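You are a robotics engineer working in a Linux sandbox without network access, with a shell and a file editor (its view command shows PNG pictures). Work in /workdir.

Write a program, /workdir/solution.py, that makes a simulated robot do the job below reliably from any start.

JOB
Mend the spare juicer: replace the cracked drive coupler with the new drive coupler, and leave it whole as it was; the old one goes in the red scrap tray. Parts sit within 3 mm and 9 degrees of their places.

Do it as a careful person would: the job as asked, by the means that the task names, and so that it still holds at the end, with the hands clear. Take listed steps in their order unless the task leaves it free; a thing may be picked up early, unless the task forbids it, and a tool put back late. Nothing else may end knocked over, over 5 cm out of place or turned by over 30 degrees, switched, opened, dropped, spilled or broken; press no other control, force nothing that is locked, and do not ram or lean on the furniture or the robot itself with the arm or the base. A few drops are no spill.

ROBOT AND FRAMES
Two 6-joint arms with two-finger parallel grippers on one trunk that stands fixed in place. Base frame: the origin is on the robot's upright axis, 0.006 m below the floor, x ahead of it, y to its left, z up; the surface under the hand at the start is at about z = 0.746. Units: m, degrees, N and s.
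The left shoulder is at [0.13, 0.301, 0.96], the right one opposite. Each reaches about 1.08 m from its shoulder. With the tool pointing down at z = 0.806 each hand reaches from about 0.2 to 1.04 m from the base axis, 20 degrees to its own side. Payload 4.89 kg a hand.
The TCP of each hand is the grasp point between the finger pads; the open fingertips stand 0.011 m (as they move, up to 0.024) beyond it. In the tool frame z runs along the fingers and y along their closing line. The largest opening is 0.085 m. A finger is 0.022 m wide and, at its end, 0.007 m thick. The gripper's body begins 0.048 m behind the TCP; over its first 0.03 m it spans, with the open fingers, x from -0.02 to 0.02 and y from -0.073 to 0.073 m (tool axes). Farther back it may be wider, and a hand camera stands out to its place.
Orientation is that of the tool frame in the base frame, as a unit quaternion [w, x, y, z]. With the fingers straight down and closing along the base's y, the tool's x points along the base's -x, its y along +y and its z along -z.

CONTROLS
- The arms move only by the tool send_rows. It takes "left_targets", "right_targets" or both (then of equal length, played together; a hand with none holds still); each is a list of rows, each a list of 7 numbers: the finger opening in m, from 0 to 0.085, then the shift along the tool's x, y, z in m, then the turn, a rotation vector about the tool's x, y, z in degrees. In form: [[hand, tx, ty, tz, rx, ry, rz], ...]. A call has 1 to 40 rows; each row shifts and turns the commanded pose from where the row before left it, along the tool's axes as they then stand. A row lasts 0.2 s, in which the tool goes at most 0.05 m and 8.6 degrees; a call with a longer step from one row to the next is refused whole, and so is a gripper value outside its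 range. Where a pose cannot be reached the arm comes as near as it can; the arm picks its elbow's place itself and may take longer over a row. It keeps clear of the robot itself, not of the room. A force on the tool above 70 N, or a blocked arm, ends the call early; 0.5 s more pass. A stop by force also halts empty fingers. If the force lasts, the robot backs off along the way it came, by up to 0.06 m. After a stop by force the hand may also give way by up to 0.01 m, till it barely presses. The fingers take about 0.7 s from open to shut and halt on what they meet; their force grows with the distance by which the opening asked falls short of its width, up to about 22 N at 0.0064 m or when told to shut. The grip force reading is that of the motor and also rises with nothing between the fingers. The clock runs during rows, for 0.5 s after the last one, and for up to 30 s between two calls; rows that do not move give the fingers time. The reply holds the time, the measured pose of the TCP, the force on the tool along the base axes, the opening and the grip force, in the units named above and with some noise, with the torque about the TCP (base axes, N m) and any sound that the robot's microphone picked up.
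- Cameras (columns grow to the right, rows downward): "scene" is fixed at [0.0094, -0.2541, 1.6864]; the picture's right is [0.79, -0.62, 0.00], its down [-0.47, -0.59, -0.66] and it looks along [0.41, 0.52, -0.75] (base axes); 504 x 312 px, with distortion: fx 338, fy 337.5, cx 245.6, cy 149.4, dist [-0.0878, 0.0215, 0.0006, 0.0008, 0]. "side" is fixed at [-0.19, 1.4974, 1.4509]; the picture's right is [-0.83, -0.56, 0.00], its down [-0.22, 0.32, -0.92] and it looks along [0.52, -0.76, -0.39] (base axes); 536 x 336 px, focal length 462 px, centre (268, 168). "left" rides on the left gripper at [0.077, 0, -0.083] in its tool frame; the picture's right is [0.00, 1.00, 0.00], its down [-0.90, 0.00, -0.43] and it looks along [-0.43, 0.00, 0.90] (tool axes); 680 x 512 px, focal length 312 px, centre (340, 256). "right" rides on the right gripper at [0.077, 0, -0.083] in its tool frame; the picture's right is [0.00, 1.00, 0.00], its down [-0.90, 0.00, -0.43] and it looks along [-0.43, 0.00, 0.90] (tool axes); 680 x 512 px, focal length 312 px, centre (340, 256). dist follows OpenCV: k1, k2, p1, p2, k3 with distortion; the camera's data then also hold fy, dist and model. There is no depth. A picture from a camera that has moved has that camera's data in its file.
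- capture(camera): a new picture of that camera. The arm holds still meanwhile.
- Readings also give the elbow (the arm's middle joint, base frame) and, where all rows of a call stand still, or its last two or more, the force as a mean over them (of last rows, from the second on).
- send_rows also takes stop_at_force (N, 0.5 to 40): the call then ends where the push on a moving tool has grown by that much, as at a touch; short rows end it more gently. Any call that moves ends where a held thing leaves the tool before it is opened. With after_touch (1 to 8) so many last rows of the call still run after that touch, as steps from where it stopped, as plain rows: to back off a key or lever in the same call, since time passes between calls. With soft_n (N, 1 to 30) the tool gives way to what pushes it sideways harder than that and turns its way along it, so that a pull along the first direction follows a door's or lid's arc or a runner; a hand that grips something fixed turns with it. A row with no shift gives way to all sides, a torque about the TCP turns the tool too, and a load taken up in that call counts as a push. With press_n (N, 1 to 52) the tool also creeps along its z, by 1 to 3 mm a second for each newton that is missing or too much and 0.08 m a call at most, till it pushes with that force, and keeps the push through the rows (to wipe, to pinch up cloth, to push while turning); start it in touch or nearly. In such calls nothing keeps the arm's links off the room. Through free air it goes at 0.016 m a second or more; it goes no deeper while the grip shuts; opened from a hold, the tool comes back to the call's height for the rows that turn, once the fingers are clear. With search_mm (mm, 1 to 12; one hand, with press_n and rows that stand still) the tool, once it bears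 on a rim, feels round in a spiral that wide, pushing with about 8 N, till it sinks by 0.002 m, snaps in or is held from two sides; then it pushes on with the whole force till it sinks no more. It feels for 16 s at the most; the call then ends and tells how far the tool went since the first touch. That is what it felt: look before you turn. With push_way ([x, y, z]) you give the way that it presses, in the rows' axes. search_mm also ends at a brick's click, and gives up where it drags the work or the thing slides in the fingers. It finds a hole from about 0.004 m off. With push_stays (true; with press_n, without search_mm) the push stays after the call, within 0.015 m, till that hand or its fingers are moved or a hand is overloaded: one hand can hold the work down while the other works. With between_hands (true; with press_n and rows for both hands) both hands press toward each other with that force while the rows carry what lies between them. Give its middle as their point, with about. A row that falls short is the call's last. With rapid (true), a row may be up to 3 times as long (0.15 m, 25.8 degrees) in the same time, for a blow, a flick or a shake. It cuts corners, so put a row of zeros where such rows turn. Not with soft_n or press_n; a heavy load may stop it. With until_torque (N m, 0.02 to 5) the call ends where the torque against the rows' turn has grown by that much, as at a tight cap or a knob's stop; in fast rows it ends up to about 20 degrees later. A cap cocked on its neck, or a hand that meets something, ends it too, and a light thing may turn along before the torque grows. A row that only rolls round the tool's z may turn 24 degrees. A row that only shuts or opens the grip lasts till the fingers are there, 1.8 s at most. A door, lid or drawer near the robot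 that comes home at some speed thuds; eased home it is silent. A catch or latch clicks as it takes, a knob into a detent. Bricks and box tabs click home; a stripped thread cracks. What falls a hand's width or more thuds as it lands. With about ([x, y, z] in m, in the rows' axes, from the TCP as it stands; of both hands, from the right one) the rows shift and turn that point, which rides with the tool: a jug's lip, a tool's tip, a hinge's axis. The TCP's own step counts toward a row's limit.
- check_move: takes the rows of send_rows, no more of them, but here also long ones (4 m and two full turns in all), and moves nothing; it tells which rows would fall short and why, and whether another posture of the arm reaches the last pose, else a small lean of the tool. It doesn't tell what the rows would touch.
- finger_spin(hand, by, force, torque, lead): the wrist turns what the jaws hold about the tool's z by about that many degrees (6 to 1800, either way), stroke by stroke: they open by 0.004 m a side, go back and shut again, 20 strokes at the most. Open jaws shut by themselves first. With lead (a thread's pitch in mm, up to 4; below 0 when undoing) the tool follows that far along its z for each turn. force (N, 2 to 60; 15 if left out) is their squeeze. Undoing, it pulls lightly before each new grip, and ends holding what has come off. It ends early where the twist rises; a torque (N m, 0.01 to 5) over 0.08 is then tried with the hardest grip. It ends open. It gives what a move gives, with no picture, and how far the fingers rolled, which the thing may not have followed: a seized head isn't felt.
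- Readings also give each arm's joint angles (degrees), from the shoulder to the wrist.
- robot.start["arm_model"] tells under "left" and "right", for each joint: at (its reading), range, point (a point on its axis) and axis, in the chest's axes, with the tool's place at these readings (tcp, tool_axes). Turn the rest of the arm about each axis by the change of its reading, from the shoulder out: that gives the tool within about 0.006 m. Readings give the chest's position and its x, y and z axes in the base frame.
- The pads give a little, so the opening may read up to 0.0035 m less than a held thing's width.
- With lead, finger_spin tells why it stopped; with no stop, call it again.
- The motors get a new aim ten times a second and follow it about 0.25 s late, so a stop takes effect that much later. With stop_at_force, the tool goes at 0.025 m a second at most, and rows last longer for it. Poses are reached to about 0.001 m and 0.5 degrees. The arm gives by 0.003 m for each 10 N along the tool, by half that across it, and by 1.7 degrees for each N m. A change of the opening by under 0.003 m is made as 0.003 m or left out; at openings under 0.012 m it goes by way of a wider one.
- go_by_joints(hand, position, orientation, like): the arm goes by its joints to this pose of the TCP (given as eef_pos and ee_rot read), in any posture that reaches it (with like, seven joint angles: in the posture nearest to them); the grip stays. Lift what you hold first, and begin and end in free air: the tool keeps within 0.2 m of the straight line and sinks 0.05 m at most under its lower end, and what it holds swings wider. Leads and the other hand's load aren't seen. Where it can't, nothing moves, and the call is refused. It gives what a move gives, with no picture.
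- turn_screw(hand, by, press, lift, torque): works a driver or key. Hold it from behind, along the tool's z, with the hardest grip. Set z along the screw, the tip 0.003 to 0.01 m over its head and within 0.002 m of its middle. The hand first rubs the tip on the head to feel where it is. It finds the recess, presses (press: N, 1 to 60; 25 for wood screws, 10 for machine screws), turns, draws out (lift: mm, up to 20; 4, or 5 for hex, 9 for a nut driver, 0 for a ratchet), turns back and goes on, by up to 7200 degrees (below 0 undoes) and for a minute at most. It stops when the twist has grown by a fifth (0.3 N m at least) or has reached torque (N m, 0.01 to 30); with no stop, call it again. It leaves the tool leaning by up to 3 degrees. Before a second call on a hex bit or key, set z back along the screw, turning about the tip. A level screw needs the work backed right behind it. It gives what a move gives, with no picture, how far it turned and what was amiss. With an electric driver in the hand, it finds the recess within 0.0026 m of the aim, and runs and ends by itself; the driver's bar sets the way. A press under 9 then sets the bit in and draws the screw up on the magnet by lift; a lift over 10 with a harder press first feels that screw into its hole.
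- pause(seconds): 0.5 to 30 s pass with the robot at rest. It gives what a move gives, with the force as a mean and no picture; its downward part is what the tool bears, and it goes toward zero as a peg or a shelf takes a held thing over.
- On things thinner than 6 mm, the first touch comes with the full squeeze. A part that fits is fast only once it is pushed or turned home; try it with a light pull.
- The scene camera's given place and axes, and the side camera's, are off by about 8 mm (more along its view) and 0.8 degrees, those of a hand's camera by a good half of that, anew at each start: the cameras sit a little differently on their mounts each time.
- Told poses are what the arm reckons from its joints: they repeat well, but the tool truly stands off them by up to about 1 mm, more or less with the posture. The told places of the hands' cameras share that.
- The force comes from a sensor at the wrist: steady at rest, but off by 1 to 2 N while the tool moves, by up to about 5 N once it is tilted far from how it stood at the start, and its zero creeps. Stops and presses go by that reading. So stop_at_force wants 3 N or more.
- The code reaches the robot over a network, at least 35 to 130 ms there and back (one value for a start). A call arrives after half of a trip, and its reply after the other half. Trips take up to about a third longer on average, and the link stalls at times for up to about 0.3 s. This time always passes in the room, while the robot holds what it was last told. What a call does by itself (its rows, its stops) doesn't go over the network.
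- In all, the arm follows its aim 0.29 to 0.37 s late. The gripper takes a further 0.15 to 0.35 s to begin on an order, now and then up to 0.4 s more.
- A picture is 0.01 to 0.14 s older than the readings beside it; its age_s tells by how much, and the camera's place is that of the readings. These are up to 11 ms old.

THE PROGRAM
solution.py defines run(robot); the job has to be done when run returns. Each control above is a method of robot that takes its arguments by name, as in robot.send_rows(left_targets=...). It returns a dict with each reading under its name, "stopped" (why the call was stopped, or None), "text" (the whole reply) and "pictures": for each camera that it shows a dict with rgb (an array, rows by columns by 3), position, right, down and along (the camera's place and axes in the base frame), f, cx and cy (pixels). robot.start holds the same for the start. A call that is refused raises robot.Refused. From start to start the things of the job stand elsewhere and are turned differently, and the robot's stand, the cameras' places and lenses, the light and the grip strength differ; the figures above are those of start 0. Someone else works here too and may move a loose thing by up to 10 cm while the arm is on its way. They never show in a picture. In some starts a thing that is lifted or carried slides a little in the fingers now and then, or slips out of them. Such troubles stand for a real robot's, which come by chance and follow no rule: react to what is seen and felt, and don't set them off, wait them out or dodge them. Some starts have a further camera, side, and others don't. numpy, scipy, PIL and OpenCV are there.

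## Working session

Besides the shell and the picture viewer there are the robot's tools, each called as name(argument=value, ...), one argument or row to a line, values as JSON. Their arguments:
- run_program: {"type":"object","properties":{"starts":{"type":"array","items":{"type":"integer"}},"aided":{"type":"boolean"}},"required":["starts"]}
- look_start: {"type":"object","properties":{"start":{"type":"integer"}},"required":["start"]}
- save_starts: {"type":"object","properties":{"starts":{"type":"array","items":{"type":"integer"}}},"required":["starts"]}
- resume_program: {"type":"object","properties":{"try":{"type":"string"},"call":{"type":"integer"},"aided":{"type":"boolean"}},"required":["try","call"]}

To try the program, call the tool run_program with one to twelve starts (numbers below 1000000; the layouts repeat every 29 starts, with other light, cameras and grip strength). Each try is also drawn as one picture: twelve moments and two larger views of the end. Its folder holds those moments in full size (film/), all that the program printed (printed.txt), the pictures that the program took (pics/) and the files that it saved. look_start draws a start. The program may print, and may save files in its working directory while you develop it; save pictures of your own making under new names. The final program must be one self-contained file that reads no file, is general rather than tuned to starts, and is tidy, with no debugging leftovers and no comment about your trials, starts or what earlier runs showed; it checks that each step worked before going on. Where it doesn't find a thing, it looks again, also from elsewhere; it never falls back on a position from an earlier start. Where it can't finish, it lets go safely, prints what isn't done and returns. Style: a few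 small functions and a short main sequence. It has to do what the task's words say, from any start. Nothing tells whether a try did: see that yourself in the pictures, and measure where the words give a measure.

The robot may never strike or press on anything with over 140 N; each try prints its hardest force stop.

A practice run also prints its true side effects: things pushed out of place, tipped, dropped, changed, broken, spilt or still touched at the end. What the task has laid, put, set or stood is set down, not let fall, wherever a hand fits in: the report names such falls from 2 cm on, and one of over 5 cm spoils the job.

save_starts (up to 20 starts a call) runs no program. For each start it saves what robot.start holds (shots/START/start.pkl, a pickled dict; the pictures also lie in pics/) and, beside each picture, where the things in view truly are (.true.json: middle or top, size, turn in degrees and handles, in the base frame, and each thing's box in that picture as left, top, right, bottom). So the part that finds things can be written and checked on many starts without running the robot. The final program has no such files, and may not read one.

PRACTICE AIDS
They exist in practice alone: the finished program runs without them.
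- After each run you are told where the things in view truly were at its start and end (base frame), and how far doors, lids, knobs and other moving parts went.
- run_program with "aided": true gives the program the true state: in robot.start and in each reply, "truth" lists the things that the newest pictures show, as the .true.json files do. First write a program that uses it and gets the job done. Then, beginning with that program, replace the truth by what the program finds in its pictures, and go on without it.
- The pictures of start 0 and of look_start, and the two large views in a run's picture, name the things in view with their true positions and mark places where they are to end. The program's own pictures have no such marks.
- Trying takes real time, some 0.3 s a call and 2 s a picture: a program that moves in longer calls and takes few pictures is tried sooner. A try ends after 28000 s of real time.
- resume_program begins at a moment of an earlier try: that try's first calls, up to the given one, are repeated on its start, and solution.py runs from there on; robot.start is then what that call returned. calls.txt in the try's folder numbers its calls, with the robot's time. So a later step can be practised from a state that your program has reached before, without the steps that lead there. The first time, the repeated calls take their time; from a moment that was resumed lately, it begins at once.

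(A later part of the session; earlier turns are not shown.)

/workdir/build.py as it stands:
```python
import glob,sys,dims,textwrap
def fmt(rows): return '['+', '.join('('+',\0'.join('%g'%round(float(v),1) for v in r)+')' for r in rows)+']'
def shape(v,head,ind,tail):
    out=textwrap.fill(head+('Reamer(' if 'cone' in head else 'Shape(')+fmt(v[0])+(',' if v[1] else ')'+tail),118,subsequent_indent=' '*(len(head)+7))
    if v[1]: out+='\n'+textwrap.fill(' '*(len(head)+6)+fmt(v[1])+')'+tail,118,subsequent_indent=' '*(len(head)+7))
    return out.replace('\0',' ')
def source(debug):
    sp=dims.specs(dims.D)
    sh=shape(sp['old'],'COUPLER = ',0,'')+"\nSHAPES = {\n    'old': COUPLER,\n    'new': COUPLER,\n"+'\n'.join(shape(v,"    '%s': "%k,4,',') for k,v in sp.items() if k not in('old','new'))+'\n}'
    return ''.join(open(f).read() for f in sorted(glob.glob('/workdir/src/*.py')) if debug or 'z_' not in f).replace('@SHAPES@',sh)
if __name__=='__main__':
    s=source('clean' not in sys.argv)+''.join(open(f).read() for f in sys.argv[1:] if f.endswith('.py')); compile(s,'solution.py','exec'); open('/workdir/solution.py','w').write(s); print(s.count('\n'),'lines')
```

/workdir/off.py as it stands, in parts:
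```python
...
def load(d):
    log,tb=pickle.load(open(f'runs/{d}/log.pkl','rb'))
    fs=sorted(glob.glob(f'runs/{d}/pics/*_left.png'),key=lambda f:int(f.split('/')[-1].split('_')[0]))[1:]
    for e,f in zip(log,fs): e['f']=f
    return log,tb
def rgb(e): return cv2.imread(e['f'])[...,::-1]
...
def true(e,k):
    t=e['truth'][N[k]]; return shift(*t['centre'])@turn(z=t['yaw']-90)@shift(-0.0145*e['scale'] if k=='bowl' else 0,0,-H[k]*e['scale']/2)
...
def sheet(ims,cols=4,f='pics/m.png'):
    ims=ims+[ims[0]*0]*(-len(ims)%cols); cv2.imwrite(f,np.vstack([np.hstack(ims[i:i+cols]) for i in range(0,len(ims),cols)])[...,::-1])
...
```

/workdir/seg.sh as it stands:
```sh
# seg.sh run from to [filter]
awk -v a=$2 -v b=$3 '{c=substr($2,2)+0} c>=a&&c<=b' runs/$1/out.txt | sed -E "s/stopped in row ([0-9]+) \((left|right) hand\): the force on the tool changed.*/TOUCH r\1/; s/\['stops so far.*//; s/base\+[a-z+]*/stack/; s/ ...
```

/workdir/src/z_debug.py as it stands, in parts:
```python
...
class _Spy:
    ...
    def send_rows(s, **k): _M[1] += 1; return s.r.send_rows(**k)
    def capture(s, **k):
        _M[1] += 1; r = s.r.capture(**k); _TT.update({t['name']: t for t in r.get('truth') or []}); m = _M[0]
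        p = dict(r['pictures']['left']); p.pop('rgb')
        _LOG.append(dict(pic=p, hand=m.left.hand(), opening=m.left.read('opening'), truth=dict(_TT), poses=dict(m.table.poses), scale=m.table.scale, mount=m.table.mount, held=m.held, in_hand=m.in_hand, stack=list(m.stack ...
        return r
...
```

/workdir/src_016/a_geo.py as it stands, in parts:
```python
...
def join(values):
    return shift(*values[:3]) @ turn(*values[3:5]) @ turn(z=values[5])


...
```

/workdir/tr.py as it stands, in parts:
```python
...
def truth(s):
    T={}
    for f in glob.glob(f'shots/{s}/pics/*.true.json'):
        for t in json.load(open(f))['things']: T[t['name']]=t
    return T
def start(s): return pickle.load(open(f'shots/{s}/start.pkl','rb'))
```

run_program(
  starts=[18,19,20,22],
  aided=true,
)

```text
start 18: the program ran to its end; ended at 164 s after 34 calls; force stops 0; side effects: none; picture: runs/017_start18/film.png
truly, at the start (base frame, m): spare juicer middle [0.768, 0.09, 0.79], turned -134.0 degrees; new drive coupler middle [0.889, 0.241, 0.764], turned 104.0 degrees; juicer bowl middle [0.758, 0.101, 0.856], turned -134.0 degrees; pulp strainer middle [0.768, 0.09, 0.885], turned -134.0 degrees; reamer cone middle [0.768, 0.09, 0.902], turned -134.0 degrees; juicer cover middle [0.768, 0.09, 0.924], turned -134.0 degrees; scrap tray top [0.511, -0.091, 0.735], turned -122.0 degrees; red scrap tray middle [0.511, -0.091, 0.747], turned -122.0 degrees
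truly, at the end (base frame, m): spare juicer middle [0.768, 0.09, 0.79], turned -134.0 degrees; new drive coupler middle [0.889, 0.241, 0.764], turned 104.0 degrees; juicer bowl middle [0.758, 0.101, 0.856], turned -134.0 degrees; pulp strainer middle [0.768, 0.09, 0.885], turned -134.0 degrees; reamer cone middle [0.768, 0.09, 0.902], turned -134.0 degrees; juicer cover middle [0.768, 0.09, 0.924], turned -134.0 degrees; scrap tray top [0.511, -0.091, 0.735], turned -122.0 degrees
Stopped: the juicer was not found. cover not taken off; cone not taken off; strainer not taken off; bowl not taken off; cracked coupler not scrapped; new coupler not fitted; bowl not fitted; strainer not fitted; cone not fitted; cover not fitted

start 19: the program ran to its end; ended at 533 s after 212 calls; force stops 0; side effects: none; picture: runs/017_start19/film.png
truly, at the start (base frame, m): spare juicer middle [0.535, 0.198, 0.81], turned -109.0 degrees; new drive coupler middle [0.546, 0.464, 0.782], turned 30.0 degrees; juicer bowl middle [0.52, 0.204, 0.88], turned -109.0 degrees; pulp strainer middle [0.535, 0.198, 0.91], turned -109.0 degrees; reamer cone middle [0.535, 0.198, 0.928], turned -109.0 degrees; juicer cover middle [0.535, 0.198, 0.952], turned -109.0 degrees; scrap tray top [0.485, -0.195, 0.751], turned -82.0 degrees; spare juicer leaflet middle [0.752, 0.494, 0.89], turned -89.0 degrees; red scrap tray middle [0.485, -0.195, 0.762], turned -82.0 degrees
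truly, at the end (base frame, m): spare juicer middle [0.535, 0.198, 0.81], turned -109.0 degrees; new drive coupler middle [0.546, 0.464, 0.782], turned 30.0 degrees; juicer bowl middle [0.715, -0.174, 0.777], turned -110.0 degrees; pulp strainer middle [0.43, 0.57, 0.766], turned -104.0 degrees; reamer cone middle [0.43, 0.36, 0.777], turned -110.0 degrees; juicer cover middle [0.7, 0.03, 0.786], turned -111.0 degrees; cracked drive coupler middle [0.529, -0.237, 0.782], turned -8.0 degrees; scrap tray top [0.488, -0.194, 0.751], turned -82.0 degrees; juice glass middle [0.979, -0.189, 0.796], turned -82.0 degrees; juice glass middle [0.905, -0.244, 0.796], turned -82.0 degrees
cover: it slipped in the fingers; trying again
cone: it slipped in the fingers; trying again
strainer: it slipped in the fingers; trying again
bowl: it slipped in the fingers; trying again
cracked coupler: it slipped in the fingers; trying again
Stopped: the cracked coupler was not found. cracked coupler not scrapped; new coupler not fitted; bowl not fitted; strainer not fitted; cone not fitted; cover not fitted

start 20: the program ran to its end; ended at 576 s after 216 calls; force stops 0; side effects: none; picture: runs/017_start20/film.png
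truly, at the start (base frame, m): spare juicer middle [0.828, 0.209, 0.795], turned -61.0 degrees; new drive coupler middle [0.598, 0.268, 0.767], turned 160.0 degrees; juicer bowl middle [0.814, 0.201, 0.865], turned -61.0 degrees; pulp strainer middle [0.828, 0.209, 0.896], turned -61.0 degrees; reamer cone middle [0.828, 0.209, 0.913], turned -61.0 degrees; juicer cover middle [0.828, 0.209, 0.937], turned -61.0 degrees; scrap tray top [0.823, -0.209, 0.736], turned -59.0 degrees; spare juicer leaflet middle [0.812, 0.609, 0.869], turned -65.0 degrees
truly, at the end (base frame, m): spare juicer middle [0.828, 0.209, 0.795], turned -61.0 degrees; new drive coupler middle [0.598, 0.268, 0.767], turned 160.0 degrees; juicer bowl middle [0.901, -0.015, 0.762], turned -29.0 degrees; pulp strainer middle [0.55, 0.421, 0.751], turned -68.0 degrees; reamer cone middle [0.702, 0.361, 0.762], turned -61.0 degrees; juicer cover middle [0.699, 0.03, 0.771], turned -52.0 degrees; cracked drive coupler middle [0.86, -0.207, 0.765], turned -97.0 degrees; scrap tray top [0.823, -0.209, 0.736], turned -59.0 degrees; red scrap tray middle [0.823, -0.209, 0.747], turned -59.0 degrees
cover: it slipped in the fingers; trying again
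cone: it slipped in the fingers; trying again
strainer: it slipped in the fingers; trying again
bowl: it slipped in the fingers; trying again
cracked coupler: it slipped in the fingers; trying again
Stopped: the cracked coupler was not found. cracked coupler not scrapped; new coupler not fitted; bowl not fitted; strainer not fitted; cone not fitted; cover not fitted

start 22: the program ran to its end; ended at 526 s after 213 calls; force stops 0; side effects: none; picture: runs/017_start22/film.png
truly, at the start (base frame, m): spare juicer middle [0.709, 0.129, 0.794], turned -124.0 degrees; new drive coupler middle [0.654, 0.304, 0.767], turned -29.0 degrees; juicer bowl middle [0.696, 0.138, 0.862], turned -124.0 degrees; pulp strainer middle [0.709, 0.129, 0.892], turned -124.0 degrees; reamer cone middle [0.709, 0.129, 0.909], turned -124.0 degrees; juicer cover middle [0.709, 0.129, 0.932], turned -124.0 degrees; scrap tray top [0.453, -0.138, 0.737], turned -103.0 degrees; red scrap tray middle [0.453, -0.138, 0.748], turned -103.0 degrees
truly, at the end (base frame, m): spare juicer middle [0.709, 0.129, 0.794], turned -124.0 degrees; new drive coupler middle [0.654, 0.304, 0.767], turned -29.0 degrees; juicer bowl middle [0.657, 0.669, 0.762], turned -124.0 degrees; pulp strainer middle [0.55, 0.24, 0.751], turned -125.0 degrees; reamer cone middle [0.521, 0.12, 0.762], turned -124.0 degrees; juicer cover middle [0.73, 0.45, 0.771], turned -121.0 degrees; cracked drive coupler middle [0.514, -0.202, 0.759], turned 167.0 degrees; scrap tray top [0.454, -0.138, 0.737], turned -103.0 degrees; red scrap tray middle [0.454, -0.138, 0.748], turned -103.0 degrees; juice glass middle [0.83, -0.331, 0.785], turned -103.0 degrees; juice glass middle [0.918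, -0.304, 0.785], turned -103.0 degrees; juice glass middle [0.898, -0.392, 0.785], turned -103.0 degrees
cover: it slipped in the fingers; trying again
cone: it slipped in the fingers; trying again
strainer: it slipped in the fingers; trying again
bowl: it slipped in the fingers; trying again
cracked coupler: it slipped in the fingers; trying again
cracked coupler: the left arm fell short; trying again
cracked coupler: the left arm fell short; trying again
cracked coupler: the left arm fell short; trying again
cracked coupler: the left arm fell short; trying again
Stopped: the cracked coupler could not be put in its place. cracked coupler not scrapped; new coupler not fitted; bowl not fitted; strainer not fitted; cone not fitted; cover not fitted
```

```bash
cd /workdir && ./seg.sh 017_start18 0 34 'fit|calib'; cat > t25.py <<'E'
from off import *
import sys
log,tb=load(sys.argv[1]); sheet([cv2.resize(rgb(log[int(i)]),(453,341)) for i in sys.argv[2:]],4)
E
python3 t25.py 017_start18 0 1 2 3 4 5 6
```

```text
c15 fit p6 strainer+cover+bowl 0.33 [771.9 90.9 870.5 -0. 0. 0. ] ERR strainer [3.9 0.9 2.9] yaw 44.0 tilt 0.0/0
c15 fit p6 strainer+cover+bowl 0.44 [768.9 86.5 871.9 -0. 0. 0. ] ERR strainer [0.9 -3.5 4.2] yaw 44.0 tilt 0.0/0
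c15 fit p6 strainer+cover+bowl 0.38 [765.1 88.1 870.5 -0. 0. 0. ] ERR strainer [-2.9 -1.9 2.8] yaw 44.0 tilt 0.0/0
c15 calib 1.041 [3.9 -2.1 -0.2 0.2 -0.4 0.5]
c23 fit p9 strainer+cover+bowl 0.05 [719.3 892.6 841.8 -0. 0. 0. ] ERR strainer [-48.7 802.6 -25.8] yaw 44.0 tilt 0.0/0
c23 fit p9 strainer+cover+bowl 0.08 [707. 852.9 884. -0. 0. 0. ] ERR strainer [-61. 762.9 16.3] yaw 44.0 tilt 0.0/0
c23 fit p9 strainer+cover+bowl 0.11 [707.1 850. 879.9 -0. 0. 0. ] ERR strainer [-60.9 760. 12.2] yaw 44.0 tilt 0.0/0
c23 calib 0.732 [10.8 -14. 61.7 -0.4 0.5 0.3]
c30 fit p12 strainer+cover+bowl 0.10 [285.9 -33. 841.8 -0. 0. 0. ] ERR strainer [-482.1 -123. -25.9] yaw 44.0 tilt 0.0/0
c30 fit p12 strainer+cover+bowl 0.08 [238.2 -33.5 842.5 -0. 0. 0. ] ERR strainer [-529.8 -123.5 -25.2] yaw 44.0 tilt 0.0/0
c30 fit p12 strainer+cover+bowl 0.10 [234.2 23.3 837. -0. 0. 0. ] ERR strainer [-533.8 -66.7 -30.6] yaw 44.0 tilt 0.0/0
c30 calib 0.970 [31.1 -3.6 4.4 1. 0.5 -0.5]
```

View /workdir/pics/m.png

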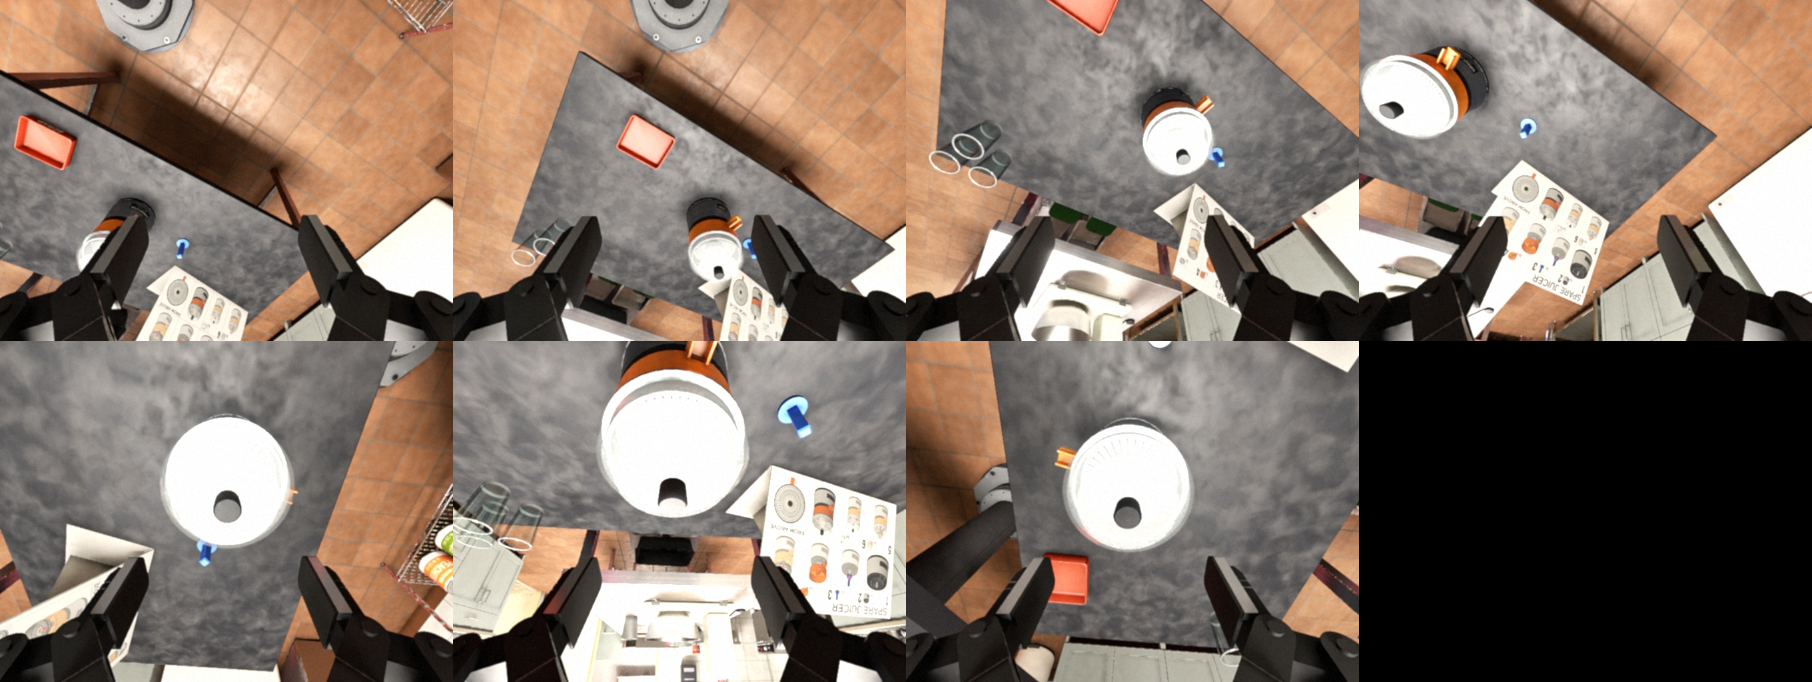

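```bash
cd /workdir && ls shots | wc -l; ls shots | tr '\n' ' '; ls shots/18 shots/18/pics; cat t15.py
```

```text
29
0 1 10 11 12 13 14 15 16 17 18 19 2 20 21 22 23 24 25 26 27 28 3 4 5 6 7 8 9 shots/18:
pics
start.pkl

shots/18/pics:
000_left.json
000_left.png
000_left.true.json
000_right.json
000_right.png
000_right.true.json
000_scene.json
000_scene.png
000_scene.true.json
000_side.json
000_side.png
000_side.true.json
from off import *
import sys
from multiprocessing import Pool
def job(d):
    log,tb=load(d); vs=[view(e) for e in log[:7]]; sc=scene(log[4]); t=time.process_time(); out=[]
    f=Scene.fit
    def g(s,*a):
        r=f(s,*a); out.append('%.2f/%.0f'%(r,1e3*s.poses['strainer'][2,3])); return r
    sc.fit=g.__get__(sc)
    ok=sc.calibrate(vs[4:],vs[:4]); e=log[6]; s=e['truth'][N['base']]['size'][2]/.1142; e['scale']=s
    return '%s %s %s s %.3f/%.3f %s %s %.0fs'%(d[4:],ok,' '.join(out if 'v' in sys.argv else out[-1:]),sc.scale,s,V(sc.poses['base'])-V(true(e,'base')),V(sc.mount),time.process_time()-t)
if __name__=='__main__':
  for r in Pool(6).map(job,[f[5:] for a in sys.argv[1:] for f in glob.glob(f'runs/{a}*')]): print(r)
```

save_starts(
  starts=[1000,1001,1002,1003,1004,1005,1006,1007,1008,1009,1010,1011,1012,1013,1014,1015,1016,1017,1018,1019],
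)

```text
shots/1000: start.pkl, pics/000_scene.true.json, pics/000_right.true.json, pics/000_left.true.json, pics/000_side.true.json
shots/1001: start.pkl, pics/000_scene.true.json, pics/000_right.true.json, pics/000_left.true.json, pics/000_side.true.json
shots/1002: start.pkl, pics/000_scene.true.json, pics/000_right.true.json, pics/000_left.true.json, pics/000_side.true.json
shots/1003: start.pkl, pics/000_scene.true.json, pics/000_right.true.json, pics/000_left.true.json, pics/000_side.true.json
shots/1004: start.pkl, pics/000_scene.true.json, pics/000_right.true.json, pics/000_left.true.json, pics/000_side.true.json
shots/1005: start.pkl, pics/000_scene.true.json, pics/000_right.true.json, pics/000_left.true.json, pics/000_side.true.json
shots/1006: start.pkl, pics/000_scene.true.json, pics/000_right.true.json, pics/000_left.true.json, pics/000_side.true.json
shots/1007: start.pkl, pics/000_scene.true.json, pics/000_right.true.json, pics/000_left.true.json, pics/000_side.true.json
shots/1008: start.pkl, pics/000_scene.true.json, pics/000_right.true.json, pics/000_left.true.json, pics/000_side.true.json
shots/1009: start.pkl, pics/000_scene.true.json, pics/000_right.true.json, pics/000_left.true.json, pics/000_side.true.json
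shots/1010: start.pkl, pics/000_scene.true.json, pics/000_right.true.json, pics/000_left.true.json, pics/000_side.true.json
shots/1011: start.pkl, pics/000_scene.true.json, pics/000_right.true.json, pics/000_left.true.json, pics/000_side.true.json
shots/1012: start.pkl, pics/000_scene.true.json, pics/000_right.true.json, pics/000_left.true.json, pics/000_side.true.json
shots/1013: start.pkl, pics/000_scene.true.json, pics/000_right.true.json, pics/000_left.true.json, pics/000_side.true.json
shots/1014: start.pkl, pics/000_scene.true.json, pics/000_right.true.json, pics/000_left.true.json, pics/000_side.true.json
shots/1015: start.pkl, pics/000_scene.true.json, pics/000_right.true.json, pics/000_left.true.json, pics/000_side.true.json
shots/1016: start.pkl, pics/000_scene.true.json, pics/000_right.true.json, pics/000_left.true.json, pics/000_side.true.json
shots/1017: start.pkl, pics/000_scene.true.json, pics/000_right.true.json, pics/000_left.true.json, pics/000_side.true.json
shots/1018: start.pkl, pics/000_scene.true.json, pics/000_right.true.json, pics/000_left.true.json, pics/000_side.true.json
shots/1019: start.pkl, pics/000_scene.true.json, pics/000_right.true.json, pics/000_left.true.json, pics/000_side.true.json
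```

```bash
cd /workdir && sed -i 's/Pool(6)/Pool(2)/' t15.py && python3 t15.py 017 016
```

```text
start18 False 0.42/869 s 1.041/1.033 [ 0.43 -0.37  0.94  0.    0.    0.12] [ 3.91 -2.09 -0.2   0.21 -0.44  0.53] 29s
start19 True 0.54/893 s 1.097/1.095 [-0.01  0.45  0.88  0.    0.   -0.1 ] [ 2.71 -1.74  3.48 -0.02 -0.05 -0.66] 27s
start20 True 0.58/878 s 1.096/1.095 [-0.28 -0.67  0.41  0.    0.   -0.46] [-0.63  1.65 13.53  0.12  0.11 -0.22] 28s
start22 True 0.55/875 s 1.068/1.068 [-0.2  -0.44  0.94  0.    0.   -0.54] [-0.79  1.57  0.89 -0.14 -0.15  0.18] 29s
start3 True 0.53/879 s 1.053/1.051 [-0.39 -0.44  0.04  0.    0.   -0.47] [-0.87 -7.36  5.09  0.11  0.29  0.03] 28s
start13 True 0.53/885 s 1.091/1.086 [ 0.16 -0.51  0.35  0.    0.   -0.2 ] [ 1.11 -0.49 -2.13 -0.03 -0.13  0.57] 29s
start14 True 0.59/875 s 1.080/1.077 [ 0.1  -0.36  0.79  0.    0.   -0.28] [-0.88  2.82 -2.03 -0.03  0.02  0.06] 29s
start12 True 0.56/882 s 1.028/1.025 [-0.06 -0.25  0.87  0.    0.    0.22] [ 2.51  0.06 -3.89  0.17 -0.73 -0.32] 28s
start15 True 0.55/872 s 1.039/1.033 [ 1.16  0.5  -0.1   0.    0.    0.36] [-3.38  4.39 -3.59 -0.09  0.49  0.13] 30s
start5 True 0.53/880 s 1.098/1.095 [ 0.05 -0.36  1.18  0.    0.   -0.44] [ 3.09  0.08  8.88 -0.17 -0.39  0.07] 27s
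start11 True 0.52/877 s 1.076/1.077 [-0.51 -0.49  0.29  0.    0.    0.34] [-2.67 -0.08  3.88 -0.15  0.51  0.08] 29s
start17 True 0.55/872 s 0.989/0.989 [-0.19 -0.09  1.02  0.    0.    0.45] [-0.42 -2.24 -8.08 -0.11  0.19  0.42] 28s
```

save_starts(
  starts=[1020,1021,1022,1023,1024,1025,1026,1027,1028,1029,1030,1031,1032,1033,1034,1035,1036,1037,1038,1039],
)

```text
shots/1020: start.pkl, pics/000_scene.true.json, pics/000_right.true.json, pics/000_left.true.json, pics/000_side.true.json
shots/1021: start.pkl, pics/000_scene.true.json, pics/000_right.true.json, pics/000_left.true.json, pics/000_side.true.json
shots/1022: start.pkl, pics/000_scene.true.json, pics/000_right.true.json, pics/000_left.true.json, pics/000_side.true.json
shots/1023: start.pkl, pics/000_scene.true.json, pics/000_right.true.json, pics/000_left.true.json, pics/000_side.true.json
shots/1024: start.pkl, pics/000_scene.true.json, pics/000_right.true.json, pics/000_left.true.json, pics/000_side.true.json
shots/1025: start.pkl, pics/000_scene.true.json, pics/000_right.true.json, pics/000_left.true.json, pics/000_side.true.json
shots/1026: start.pkl, pics/000_scene.true.json, pics/000_right.true.json, pics/000_left.true.json, pics/000_side.true.json
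shots/1027: start.pkl, pics/000_scene.true.json, pics/000_right.true.json, pics/000_left.true.json, pics/000_side.true.json
shots/1028: start.pkl, pics/000_scene.true.json, pics/000_right.true.json, pics/000_left.true.json, pics/000_side.true.json
shots/1029: start.pkl, pics/000_scene.true.json, pics/000_right.true.json, pics/000_left.true.json, pics/000_side.true.json
shots/1030: start.pkl, pics/000_scene.true.json, pics/000_right.true.json, pics/000_left.true.json, pics/000_side.true.json
shots/1031: start.pkl, pics/000_scene.true.json, pics/000_right.true.json, pics/000_left.true.json, pics/000_side.true.json
shots/1032: start.pkl, pics/000_scene.true.json, pics/000_right.true.json, pics/000_left.true.json, pics/000_side.true.json
shots/1033: start.pkl, pics/000_scene.true.json, pics/000_right.true.json, pics/000_left.true.json, pics/000_side.true.json
shots/1034: start.pkl, pics/000_scene.true.json, pics/000_right.true.json, pics/000_left.true.json, pics/000_side.true.json
shots/1035: start.pkl, pics/000_scene.true.json, pics/000_right.true.json, pics/000_left.true.json, pics/000_side.true.json
shots/1036: start.pkl, pics/000_scene.true.json, pics/000_right.true.json, pics/000_left.true.json, pics/000_side.true.json
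shots/1037: start.pkl, pics/000_scene.true.json, pics/000_right.true.json, pics/000_left.true.json, pics/000_side.true.json
shots/1038: start.pkl, pics/000_scene.true.json, pics/000_right.true.json, pics/000_left.true.json, pics/000_side.true.json
shots/1039: start.pkl, pics/000_scene.true.json, pics/000_right.true.json, pics/000_left.true.json, pics/000_side.true.json
```

```bash
cd /workdir && cat > t26.py <<'E'
from off import *
import json,os
R=[]
for s in sorted(map(int,os.listdir('shots'))):
    st=pickle.load(open(f'shots/{s}/start.pkl','rb')); p=st['pictures']['left']; im=np.asarray(p['rgb'])
    T={t['name']:t for f in glob.glob(f'shots/{s}/pics/*.true.json') for t in (lambda j:j if isinstance(j,list) else j['things'])(json.load(open(f)))}
    g=np.float32(im); sat=(im.min(2)>245).mean()
    a=cv2.GaussianBlur(g,(0,0),0.7); b=cv2.GaussianBlur(g,(0,0),2)
    ga=np.hypot(cv2.Sobel(a,-1,1,0),cv2.Sobel(a,-1,0,1)).mean(2); gb=np.hypot(cv2.Sobel(b,-1,1,0),cv2.Sobel(b,-1,0,1)).mean(2)
    sharp=np.percentile(ga,99.7)/np.percentile(gb,99.7); noise=np.median(abs(g-a)[gb<np.percentile(gb,40)])
    R.append((s,np.median(im),np.percentile(im.min(2),97),sat,sharp,noise,*np.log(g.mean((0,1))/g.mean()),im))
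for k,n in ((1,'median'),(2,'p97'),(3,'sat'),(4,'sharp'),(5,'noise')):
    r=sorted(R,key=lambda r:r[k]); print(n,' '.join('%d:%.3g'%(x[0],x[k]) for x in r[:6]),'...',r[len(r)//2][k].round(2),'...',' '.join('%d:%.3g'%(x[0],x[k]) for x in r[-7:]))
R.sort(key=lambda r:r[1]); ims=[]
for r in R[:7]+R[-14:]:
    im=cv2.resize(r[-1],(255,192),interpolation=cv2.INTER_AREA); cv2.putText(im,str(r[0]),(5,20),0,0.7,(0,255,0),2); ims.append(im)
sheet(ims,7)
E
python3 t26.py
```

```text
median 12:61 0:64 1015:68 15:70 7:71 14:73 ... 94.0 ... 10:114 1001:114 18:120 1002:120 1025:123 1032:130 1003:254
p97 12:154 7:163 1019:166 1018:173 10:175 14:175 ... 214.0 ... 1017:240 24:244 1002:253 1024:254 1034:254 1003:255 1020:255
sat 6:0 7:0 10:0 12:0 13:0 14:0 ... 0.0 ... 24:0.0228 28:0.0279 1024:0.0403 1002:0.0409 1034:0.0589 1020:0.078 1003:0.459
sharp 18:1.56 24:1.6 13:1.61 1019:1.63 9:1.63 1033:1.64 ... 1.94 ... 1030:2.25 20:2.26 2:2.27 1036:2.33 1007:2.33 1038:2.4 19:2.47
noise 1003:0.265 6:0.288 1011:0.297 1028:0.298 1022:0.32 1021:0.328 ... 0.5 ... 1014:0.886 1037:0.887 1012:0.914 1004:0.918 25:0.936 19:0.967 1:0.97
```

View /workdir/pics/m.png

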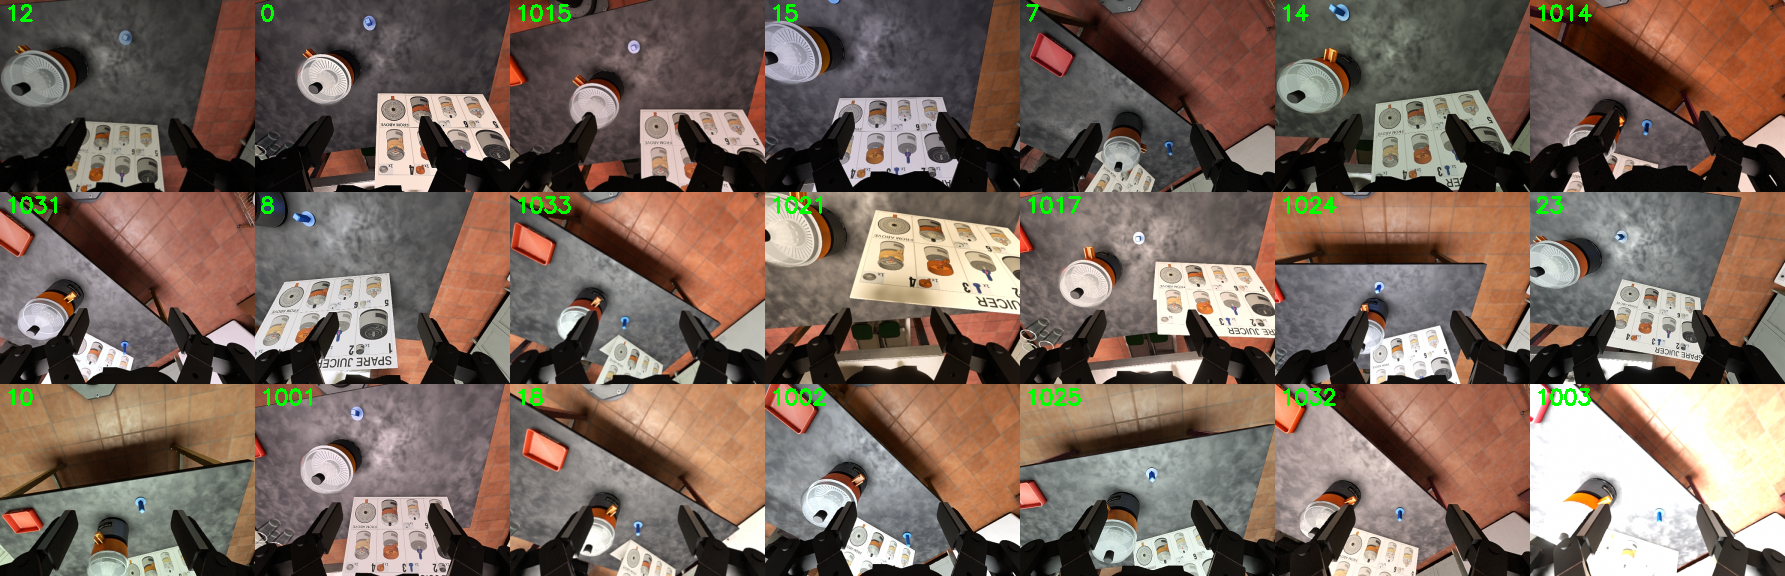

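```bash
cd /workdir && cat > t27.py <<'E'
from off import *
import os
for s in sorted(map(int,os.listdir('shots'))):
    st=pickle.load(open(f'shots/{s}/start.pkl','rb'))
    r={k:(int(np.median(p['rgb'])),round(float((np.asarray(p['rgb']).min(2)>245).mean()),2)) for k,p in st['pictures'].items()}
    if max(v[1] for v in r.values())>0.06 or min(v[0] for v in r.values())<45: print(s,r)
print({k:v for k,v in st['pictures']['left'].items() if k!='rgb'})
for d in sorted(glob.glob('runs/01[3467]_*')):
    ms=np.array([(lambda im:(im.mean(),(im.min(2)>245).mean()))(cv2.imread(f)[::4,::4]) for f in sorted(glob.glob(d+'/pics/*_left.png'))])
    print(d[5:],len(ms),'mean %d: %d..%d sat %.2f'%(ms[0,0],ms[:,0].min(),ms[:,0].max(),ms[:,1].max()),end=' | ')
E
python3 t27.py; cat > solution.py <<'E'
import numpy as np
def run(robot):
    def stat(r): print({k:(int(np.mean(p['rgb'])),round(float((np.asarray(p['rgb']).min(2)>245).mean()),2)) for k,p in r['pictures'].items()})
    stat(robot.start)
    for i in range(3):
        stat(robot.capture(camera='left'))
        robot.send_rows(left_targets=[[0.085,-0.02,-0.02,0,0,0,0]]*4)
    stat(robot.capture(camera='right'))
    raise SystemError('probe only')
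E
```

```text
11 {'scene': (104, 0.08), 'right': (87, 0.0), 'left': (84, 0.0), 'side': (127, 0.03)}
1000 {'scene': (115, 0.09), 'right': (107, 0.0), 'left': (89, 0.0), 'side': (99, 0.01)}
1003 {'scene': (88, 0.0), 'right': (113, 0.0), 'left': (254, 0.46), 'side': (141, 0.02)}
1008 {'scene': (71, 0.07), 'right': (88, 0.0), 'left': (81, 0.0), 'side': (103, 0.0)}
1020 {'scene': (87, 0.0), 'right': (93, 0.0), 'left': (105, 0.08), 'side': (122, 0.04)}
{'position': array([0.51, 0.29, 1.24]), 'right': array([ 0.,  1., -0.]), 'down': array([ 0.9 , -0.  ,  0.43]), 'along': array([ 0.43, -0.  , -0.9 ]), 'f': 311.8, 'cx': 340.0, 'cy': 256.0, 'age_s': 0.042}
013_start0 55 mean 83: 41..90 sat 0.02 | 013_start10 52 mean 105: 87..144 sat 0.07 | 013_start16 56 mean 87: 66..117 sat 0.04 | 013_start17 21 mean 90: 87..119 sat 0.02 | 013_start21 52 mean 103: 66..118 sat 0.06 | 013_start8 18 mean 115: 84..131 sat 0.04 | 014_start1 56 mean 100: 69..123 sat 0.07 | 014_start11 27 mean 89: 67..105 sat 0.01 | 014_start12 141 mean 66: 51..87 sat 0.00 | 014_start17 29 mean 90: 81..119 sat 0.01 | 014_start2 56 mean 100: 53..101 sat 0.04 | 014_start3 162 mean 99: 79..124 sat 0.03 | 014_start4 52 mean 87: 65..99 sat 0.00 | 014_start5 22 mean 103: 55..122 sat 0.04 | 014_start6 56 mean 99: 48..108 sat 0.03 | 014_start7 63 mean 73: 61..99 sat 0.07 | 014_start8 52 mean 115: 71..128 sat 0.05 | 014_start9 54 mean 89: 62..113 sat 0.03 | 016_start11 55 mean 89: 62..105 sat 0.02 | 016_start12 59 mean 66: 48..86 sat 0.00 | 016_start13 52 mean 100: 56..100 sat 0.00 | 016_start14 54 mean 80: 46..98 sat 0.00 | 016_start15 52 mean 80: 48..98 sat 0.00 | 016_start17 53 mean 90: 80..119 sat 0.01 | 016_start3 52 mean 99: 79..124 sat 0.04 | 016_start5 56 mean 103: 57..129 sat 0.04 | 017_start18 14 mean 119: 105..161 sat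 0.21 | 017_start19 59 mean 97: 56..104 sat 0.00 | 017_start20 59 mean 93: 59..111 sat 0.02 | 017_start22 51 mean 104: 78..128 sat 0.04 | 
```

run_program(
  starts=[1003],
  aided=true,
)

```text
start 1003: the program crashed; ended at 5 s after 7 calls; force stops 0; side effects: none; picture: runs/020_start1003/film.png
truly, at the start (base frame, m): spare juicer middle [0.824, 0.077, 0.797], turned -154.0 degrees; new drive coupler middle [0.92, 0.318, 0.772], turned -42.0 degrees; juicer bowl middle [0.817, 0.09, 0.86], turned -154.0 degrees; pulp strainer middle [0.824, 0.077, 0.887], turned -154.0 degrees; reamer cone middle [0.824, 0.077, 0.903], turned -154.0 degrees; juicer cover middle [0.824, 0.077, 0.924], turned -154.0 degrees; scrap tray top [0.489, -0.06, 0.744], turned -134.0 degrees; red scrap tray middle [0.489, -0.06, 0.755], turned -134.0 degrees; juice glass middle [0.711, -0.421, 0.794], turned -134.0 degrees
truly, at the end (base frame, m): spare juicer middle [0.824, 0.077, 0.797], turned -154.0 degrees; new drive coupler middle [0.92, 0.318, 0.772], turned -42.0 degrees; juicer bowl middle [0.817, 0.09, 0.86], turned -154.0 degrees; pulp strainer middle [0.824, 0.077, 0.887], turned -154.0 degrees; reamer cone middle [0.824, 0.077, 0.903], turned -154.0 degrees; juicer cover middle [0.824, 0.077, 0.924], turned -154.0 degrees; scrap tray top [0.489, -0.06, 0.744], turned -134.0 degrees; red scrap tray middle [0.489, -0.06, 0.755], turned -134.0 degrees; juice glass middle [0.711, -0.421, 0.794], turned -134.0 degrees; spare juicer leaflet middle [1.189, 0.196, 0.871], turned -116.0 degrees
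{'scene': (99, 0.0), 'right': (104, 0.0), 'left': (207, 0.46), 'side': (141, 0.02)}
{'left': (207, 0.46)}
{'left': (216, 0.49)}
{'left': (220, 0.56)}
{'right': (104, 0.0)}
Traceback (most recent call last):
  File "solution.py", line 9, in run
    raise SystemError('probe only')
SystemError: probe only
```

save_starts(
  starts=[1040,1041,1042,1043,1044,1045,1046,1047,1048,1049,1050,1051,1052,1053,1054,1055,1056,1057,1058,1059],
)

```text
shots/1040: start.pkl, pics/000_scene.true.json, pics/000_right.true.json, pics/000_left.true.json, pics/000_side.true.json
shots/1041: start.pkl, pics/000_scene.true.json, pics/000_right.true.json, pics/000_left.true.json, pics/000_side.true.json
shots/1042: start.pkl, pics/000_scene.true.json, pics/000_right.true.json, pics/000_left.true.json, pics/000_side.true.json
shots/1043: start.pkl, pics/000_scene.true.json, pics/000_right.true.json, pics/000_left.true.json, pics/000_side.true.json
shots/1044: start.pkl, pics/000_scene.true.json, pics/000_right.true.json, pics/000_left.true.json, pics/000_side.true.json
shots/1045: start.pkl, pics/000_scene.true.json, pics/000_right.true.json, pics/000_left.true.json, pics/000_side.true.json
shots/1046: start.pkl, pics/000_scene.true.json, pics/000_right.true.json, pics/000_left.true.json, pics/000_side.true.json
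shots/1047: start.pkl, pics/000_scene.true.json, pics/000_right.true.json, pics/000_left.true.json, pics/000_side.true.json
shots/1048: start.pkl, pics/000_scene.true.json, pics/000_right.true.json, pics/000_left.true.json, pics/000_side.true.json
shots/1049: start.pkl, pics/000_scene.true.json, pics/000_right.true.json, pics/000_left.true.json, pics/000_side.true.json
shots/1050: start.pkl, pics/000_scene.true.json, pics/000_right.true.json, pics/000_left.true.json, pics/000_side.true.json
shots/1051: start.pkl, pics/000_scene.true.json, pics/000_right.true.json, pics/000_left.true.json, pics/000_side.true.json
shots/1052: start.pkl, pics/000_scene.true.json, pics/000_right.true.json, pics/000_left.true.json, pics/000_side.true.json
shots/1053: start.pkl, pics/000_scene.true.json, pics/000_right.true.json, pics/000_left.true.json, pics/000_side.true.json
shots/1054: start.pkl, pics/000_scene.true.json, pics/000_right.true.json, pics/000_left.true.json, pics/000_side.true.json
shots/1055: start.pkl, pics/000_scene.true.json, pics/000_right.true.json, pics/000_left.true.json, pics/000_side.true.json
shots/1056: start.pkl, pics/000_scene.true.json, pics/000_right.true.json, pics/000_left.true.json, pics/000_side.true.json
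shots/1057: start.pkl, pics/000_scene.true.json, pics/000_right.true.json, pics/000_left.true.json, pics/000_side.true.json
shots/1058: start.pkl, pics/000_scene.true.json, pics/000_right.true.json, pics/000_left.true.json, pics/000_side.true.json
shots/1059: start.pkl, pics/000_scene.true.json, pics/000_right.true.json, pics/000_left.true.json, pics/000_side.true.json
```

save_starts(
  starts=[1060,1061,1062,1063,1064,1065,1066,1067,1068,1069,1070,1071,1072,1073,1074,1075,1076,1077,1078,1079],
)

```text
shots/1060: start.pkl, pics/000_scene.true.json, pics/000_right.true.json, pics/000_left.true.json, pics/000_side.true.json
shots/1061: start.pkl, pics/000_scene.true.json, pics/000_right.true.json, pics/000_left.true.json, pics/000_side.true.json
shots/1062: start.pkl, pics/000_scene.true.json, pics/000_right.true.json, pics/000_left.true.json, pics/000_side.true.json
shots/1063: start.pkl, pics/000_scene.true.json, pics/000_right.true.json, pics/000_left.true.json, pics/000_side.true.json
shots/1064: start.pkl, pics/000_scene.true.json, pics/000_right.true.json, pics/000_left.true.json, pics/000_side.true.json
shots/1065: start.pkl, pics/000_scene.true.json, pics/000_right.true.json, pics/000_left.true.json, pics/000_side.true.json
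shots/1066: start.pkl, pics/000_scene.true.json, pics/000_right.true.json, pics/000_left.true.json, pics/000_side.true.json
shots/1067: start.pkl, pics/000_scene.true.json, pics/000_right.true.json, pics/000_left.true.json, pics/000_side.true.json
shots/1068: start.pkl, pics/000_scene.true.json, pics/000_right.true.json, pics/000_left.true.json, pics/000_side.true.json
shots/1069: start.pkl, pics/000_scene.true.json, pics/000_right.true.json, pics/000_left.true.json, pics/000_side.true.json
shots/1070: start.pkl, pics/000_scene.true.json, pics/000_right.true.json, pics/000_left.true.json, pics/000_side.true.json
shots/1071: start.pkl, pics/000_scene.true.json, pics/000_right.true.json, pics/000_left.true.json, pics/000_side.true.json
shots/1072: start.pkl, pics/000_scene.true.json, pics/000_right.true.json, pics/000_left.true.json, pics/000_side.true.json
shots/1073: start.pkl, pics/000_scene.true.json, pics/000_right.true.json, pics/000_left.true.json, pics/000_side.true.json
shots/1074: start.pkl, pics/000_scene.true.json, pics/000_right.true.json, pics/000_left.true.json, pics/000_side.true.json
shots/1075: start.pkl, pics/000_scene.true.json, pics/000_right.true.json, pics/000_left.true.json, pics/000_side.true.json
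shots/1076: start.pkl, pics/000_scene.true.json, pics/000_right.true.json, pics/000_left.true.json, pics/000_side.true.json
shots/1077: start.pkl, pics/000_scene.true.json, pics/000_right.true.json, pics/000_left.true.json, pics/000_side.true.json
shots/1078: start.pkl, pics/000_scene.true.json, pics/000_right.true.json, pics/000_left.true.json, pics/000_side.true.json
shots/1079: start.pkl, pics/000_scene.true.json, pics/000_right.true.json, pics/000_left.true.json, pics/000_side.true.json
```

```bash
cd /workdir && python3 build.py && python3 t26.py; for s in 19 20 22; do n=$(grep "DROP old" runs/017_start$s/out.txt | awk '{print substr($2,2)}'); echo == $s; ./seg.sh 017_start$s $n $((n+24)) 'fit|rec|>|TROU' | cut -c1-120; done
```

```text
1063 lines
median 1061:55 12:61 0:64 1042:67 1015:68 1075:69 ... 93.0 ... 1043:121 1054:121 1025:123 1078:123 1065:125 1032:130 1003:254
p97 1061:138 1051:153 12:154 7:163 1019:166 1047:167 ... 213.0 ... 1024:254 1034:254 1043:254 1065:254 1003:255 1020:255 1052:255
sat 6:0 7:0 10:0 12:0 13:0 14:0 ... 0.0 ... 1002:0.0409 1043:0.0555 1034:0.0589 1065:0.0617 1020:0.078 1052:0.132 1003:0.459
sharp 18:1.56 1047:1.58 24:1.6 1051:1.61 13:1.61 1070:1.62 ... 1.92 ... 20:2.26 2:2.27 1036:2.33 1007:2.33 1038:2.4 19:2.47 1046:2.5
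noise 1003:0.265 1051:0.28 6:0.288 1011:0.297 1028:0.298 1022:0.32 ... 0.54 ... 1075:0.931 25:0.936 1059:0.937 19:0.967 1:0.97 1045:0.988 1046:0.994
== 19
c170 fit p43 old 0.61 [485.4 -195.8 822.7 0.2 -0.3 160.3] ERR old [0.2 0.1 -0.5] yaw -0.7 tilt 0.3/0
c174 > recover old
c178 > locate ('old',)
c178 > search ('old',)
c180 fit p44 old 0.41 [534.7 -241.5 772.2 -100.8 16.3 88.8] ERR old [11.2 29.2 -17.1] yaw 6.8 tilt 102.1/76
c182 fit p45 old 0.13 [542.8 -251.6 772.1 -100.8 16.3 89.9] ERR old [19.2 19. -17.2] yaw 7.9 tilt 102.1/76
c182 rec False ERR old [11.2 29.2 -17.1] yaw 6.8 tilt 102.1/76
c184 fit p46 old 0.46 [492.7 -234.7 772.6 2.1 102.3 0.4] ERR old [-2.3 1.6 -16.8] yaw 8.4 tilt 102.3/76
c186 fit p47 old 0.34 [492.8 -235.5 773.3 2.1 102.3 1.4] ERR old [-2.1 0.8 -16.2] yaw 9.4 tilt 102.3/76
c186 rec False ERR old [-2.3 1.6 -16.8] yaw 8.4 tilt 102.3/76
c188 fit p48 old 0.41 [536.6 -235.5 772.2 -100.6 -16.6 103.1] ERR old [2.1 35.1 -17. ] yaw 21.1 tilt 102.0/76
c190 fit p49 old 0.22 [557. -242.2 772. -100.6 -16.6 102.7] ERR old [22.5 28.4 -17.3] yaw 20.7 tilt 102.0/76
c190 rec False ERR old [2.1 35.1 -17. ] yaw 21.1 tilt 102.0/76
c192 fit p50 old 0.36 [519.8 -161.1 748.4 0.1 0.3 -145.3] ERR old [-9. 75.8 1.2] yaw 42.7 tilt 0.3/76
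== 20
c172 fit p43 old 0.62 [822.2 -211.2 814.3 -12.3 -15.3 -150.5] ERR old [-0.9 -0.8 -0.9] yaw 1.5 tilt 19.7/20
c176 > recover old
c180 > locate ('old',)
c180 > search ('old',)
c182 fit p44 old 0.39 [825.8 -199.2 756.6 35.3 95.1 -27. ] ERR old [-2.2 -4.1 -15.3] yaw -20.0 tilt 101.5/77
c184 fit p45 old 0.30 [832.7 -199.9 756.6 35.3 95.1 -25.6] ERR old [4.7 -4.8 -15.4] yaw -18.6 tilt 101.5/77
c184 rec False ERR old [-2.2 -4.1 -15.3] yaw -20.0 tilt 101.5/77
c186 fit p46 old 0.37 [853.6 -206. 733.1 0.8 0.2 -91.7] ERR old [-6.2 0.6 2.9] yaw 5.3 tilt 0.8/77
c188 fit p47 old 0.15 [838.2 -206. 733.2 0.8 0.2 -90.4] ERR old [-21.7 0.5 3. ] yaw 6.6 tilt 0.8/77
c188 rec False ERR old [-6.2 0.6 2.9] yaw 5.3 tilt 0.8/77
c190 fit p48 old 0.37 [798.3 -281.2 756.9 -38.6 95. 31. ] ERR old [-30.2 -61.4 -15.6] yaw 38.0 tilt 102.6/77
c192 fit p49 old 0.22 [798.7 -283.6 757.1 -38.6 95. 31.8] ERR old [-29.8 -63.8 -15.5] yaw 38.8 tilt 102.6/77
c192 rec False ERR old [-30.2 -61.4 -15.6] yaw 38.0 tilt 102.6/77
c195 fit p50 old 0.54 [864.7 -252.6 756.5 65.7 -77. -156.1] ERR old [-21.3 -67.8 -15.3] yaw 30.9 tilt 101.2/77
== 22
c171 fit p43 old 0.62 [452.3 -138.9 808.1 0.2 -0.1 146.5] ERR old [0.2 0. 0. ] yaw 0.5 tilt 0.3/0
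c175 > recover old
c179 > locate ('old',)
c179 > search ('old',)
c181 fit p44 old 0.33 [499.6 -200.4 757.2 33.3 96.8 -32.2] ERR old [16.9 -9.1 -9. ] yaw -19.2 tilt 102.3/126
c183 fit p45 old 0.44 [481.7 -194. 757.4 33.3 96.8 -29.3] ERR old [-0.9 -2.7 -8.9] yaw -16.3 tilt 102.3/126
c183 rec True ERR old [0.7 -2.5 -5.5] yaw -16.5 tilt 100.4/126
c185 fit p46 old 0.44 [483.6 -194.4 759.4 32.4 95. -30.8] ERR old [1.2 -3.1 -5.7] yaw -17.8 tilt 100.4/126
c185 rec True ERR old [0.6 -3.2 -6.1] yaw -17.7 tilt 107.4/126
c185 > pick ('old',)
c185 TROUBLE 123
c188 > recover None
c191 > locate ('old',)
c193 fit p47 old 0.48 [483.8 -194.6 762.6 34.8 101.6 -29.7] ERR old [0.4 -3.1 -6.5] yaw -16.7 tilt 107.4/126
c193 rec True ERR old [0.9 -2.3 -2.5] yaw -21.8 tilt 117.5/126
c193 > pick ('old',)
c193 TROUBLE 253
c194 > recover None
```

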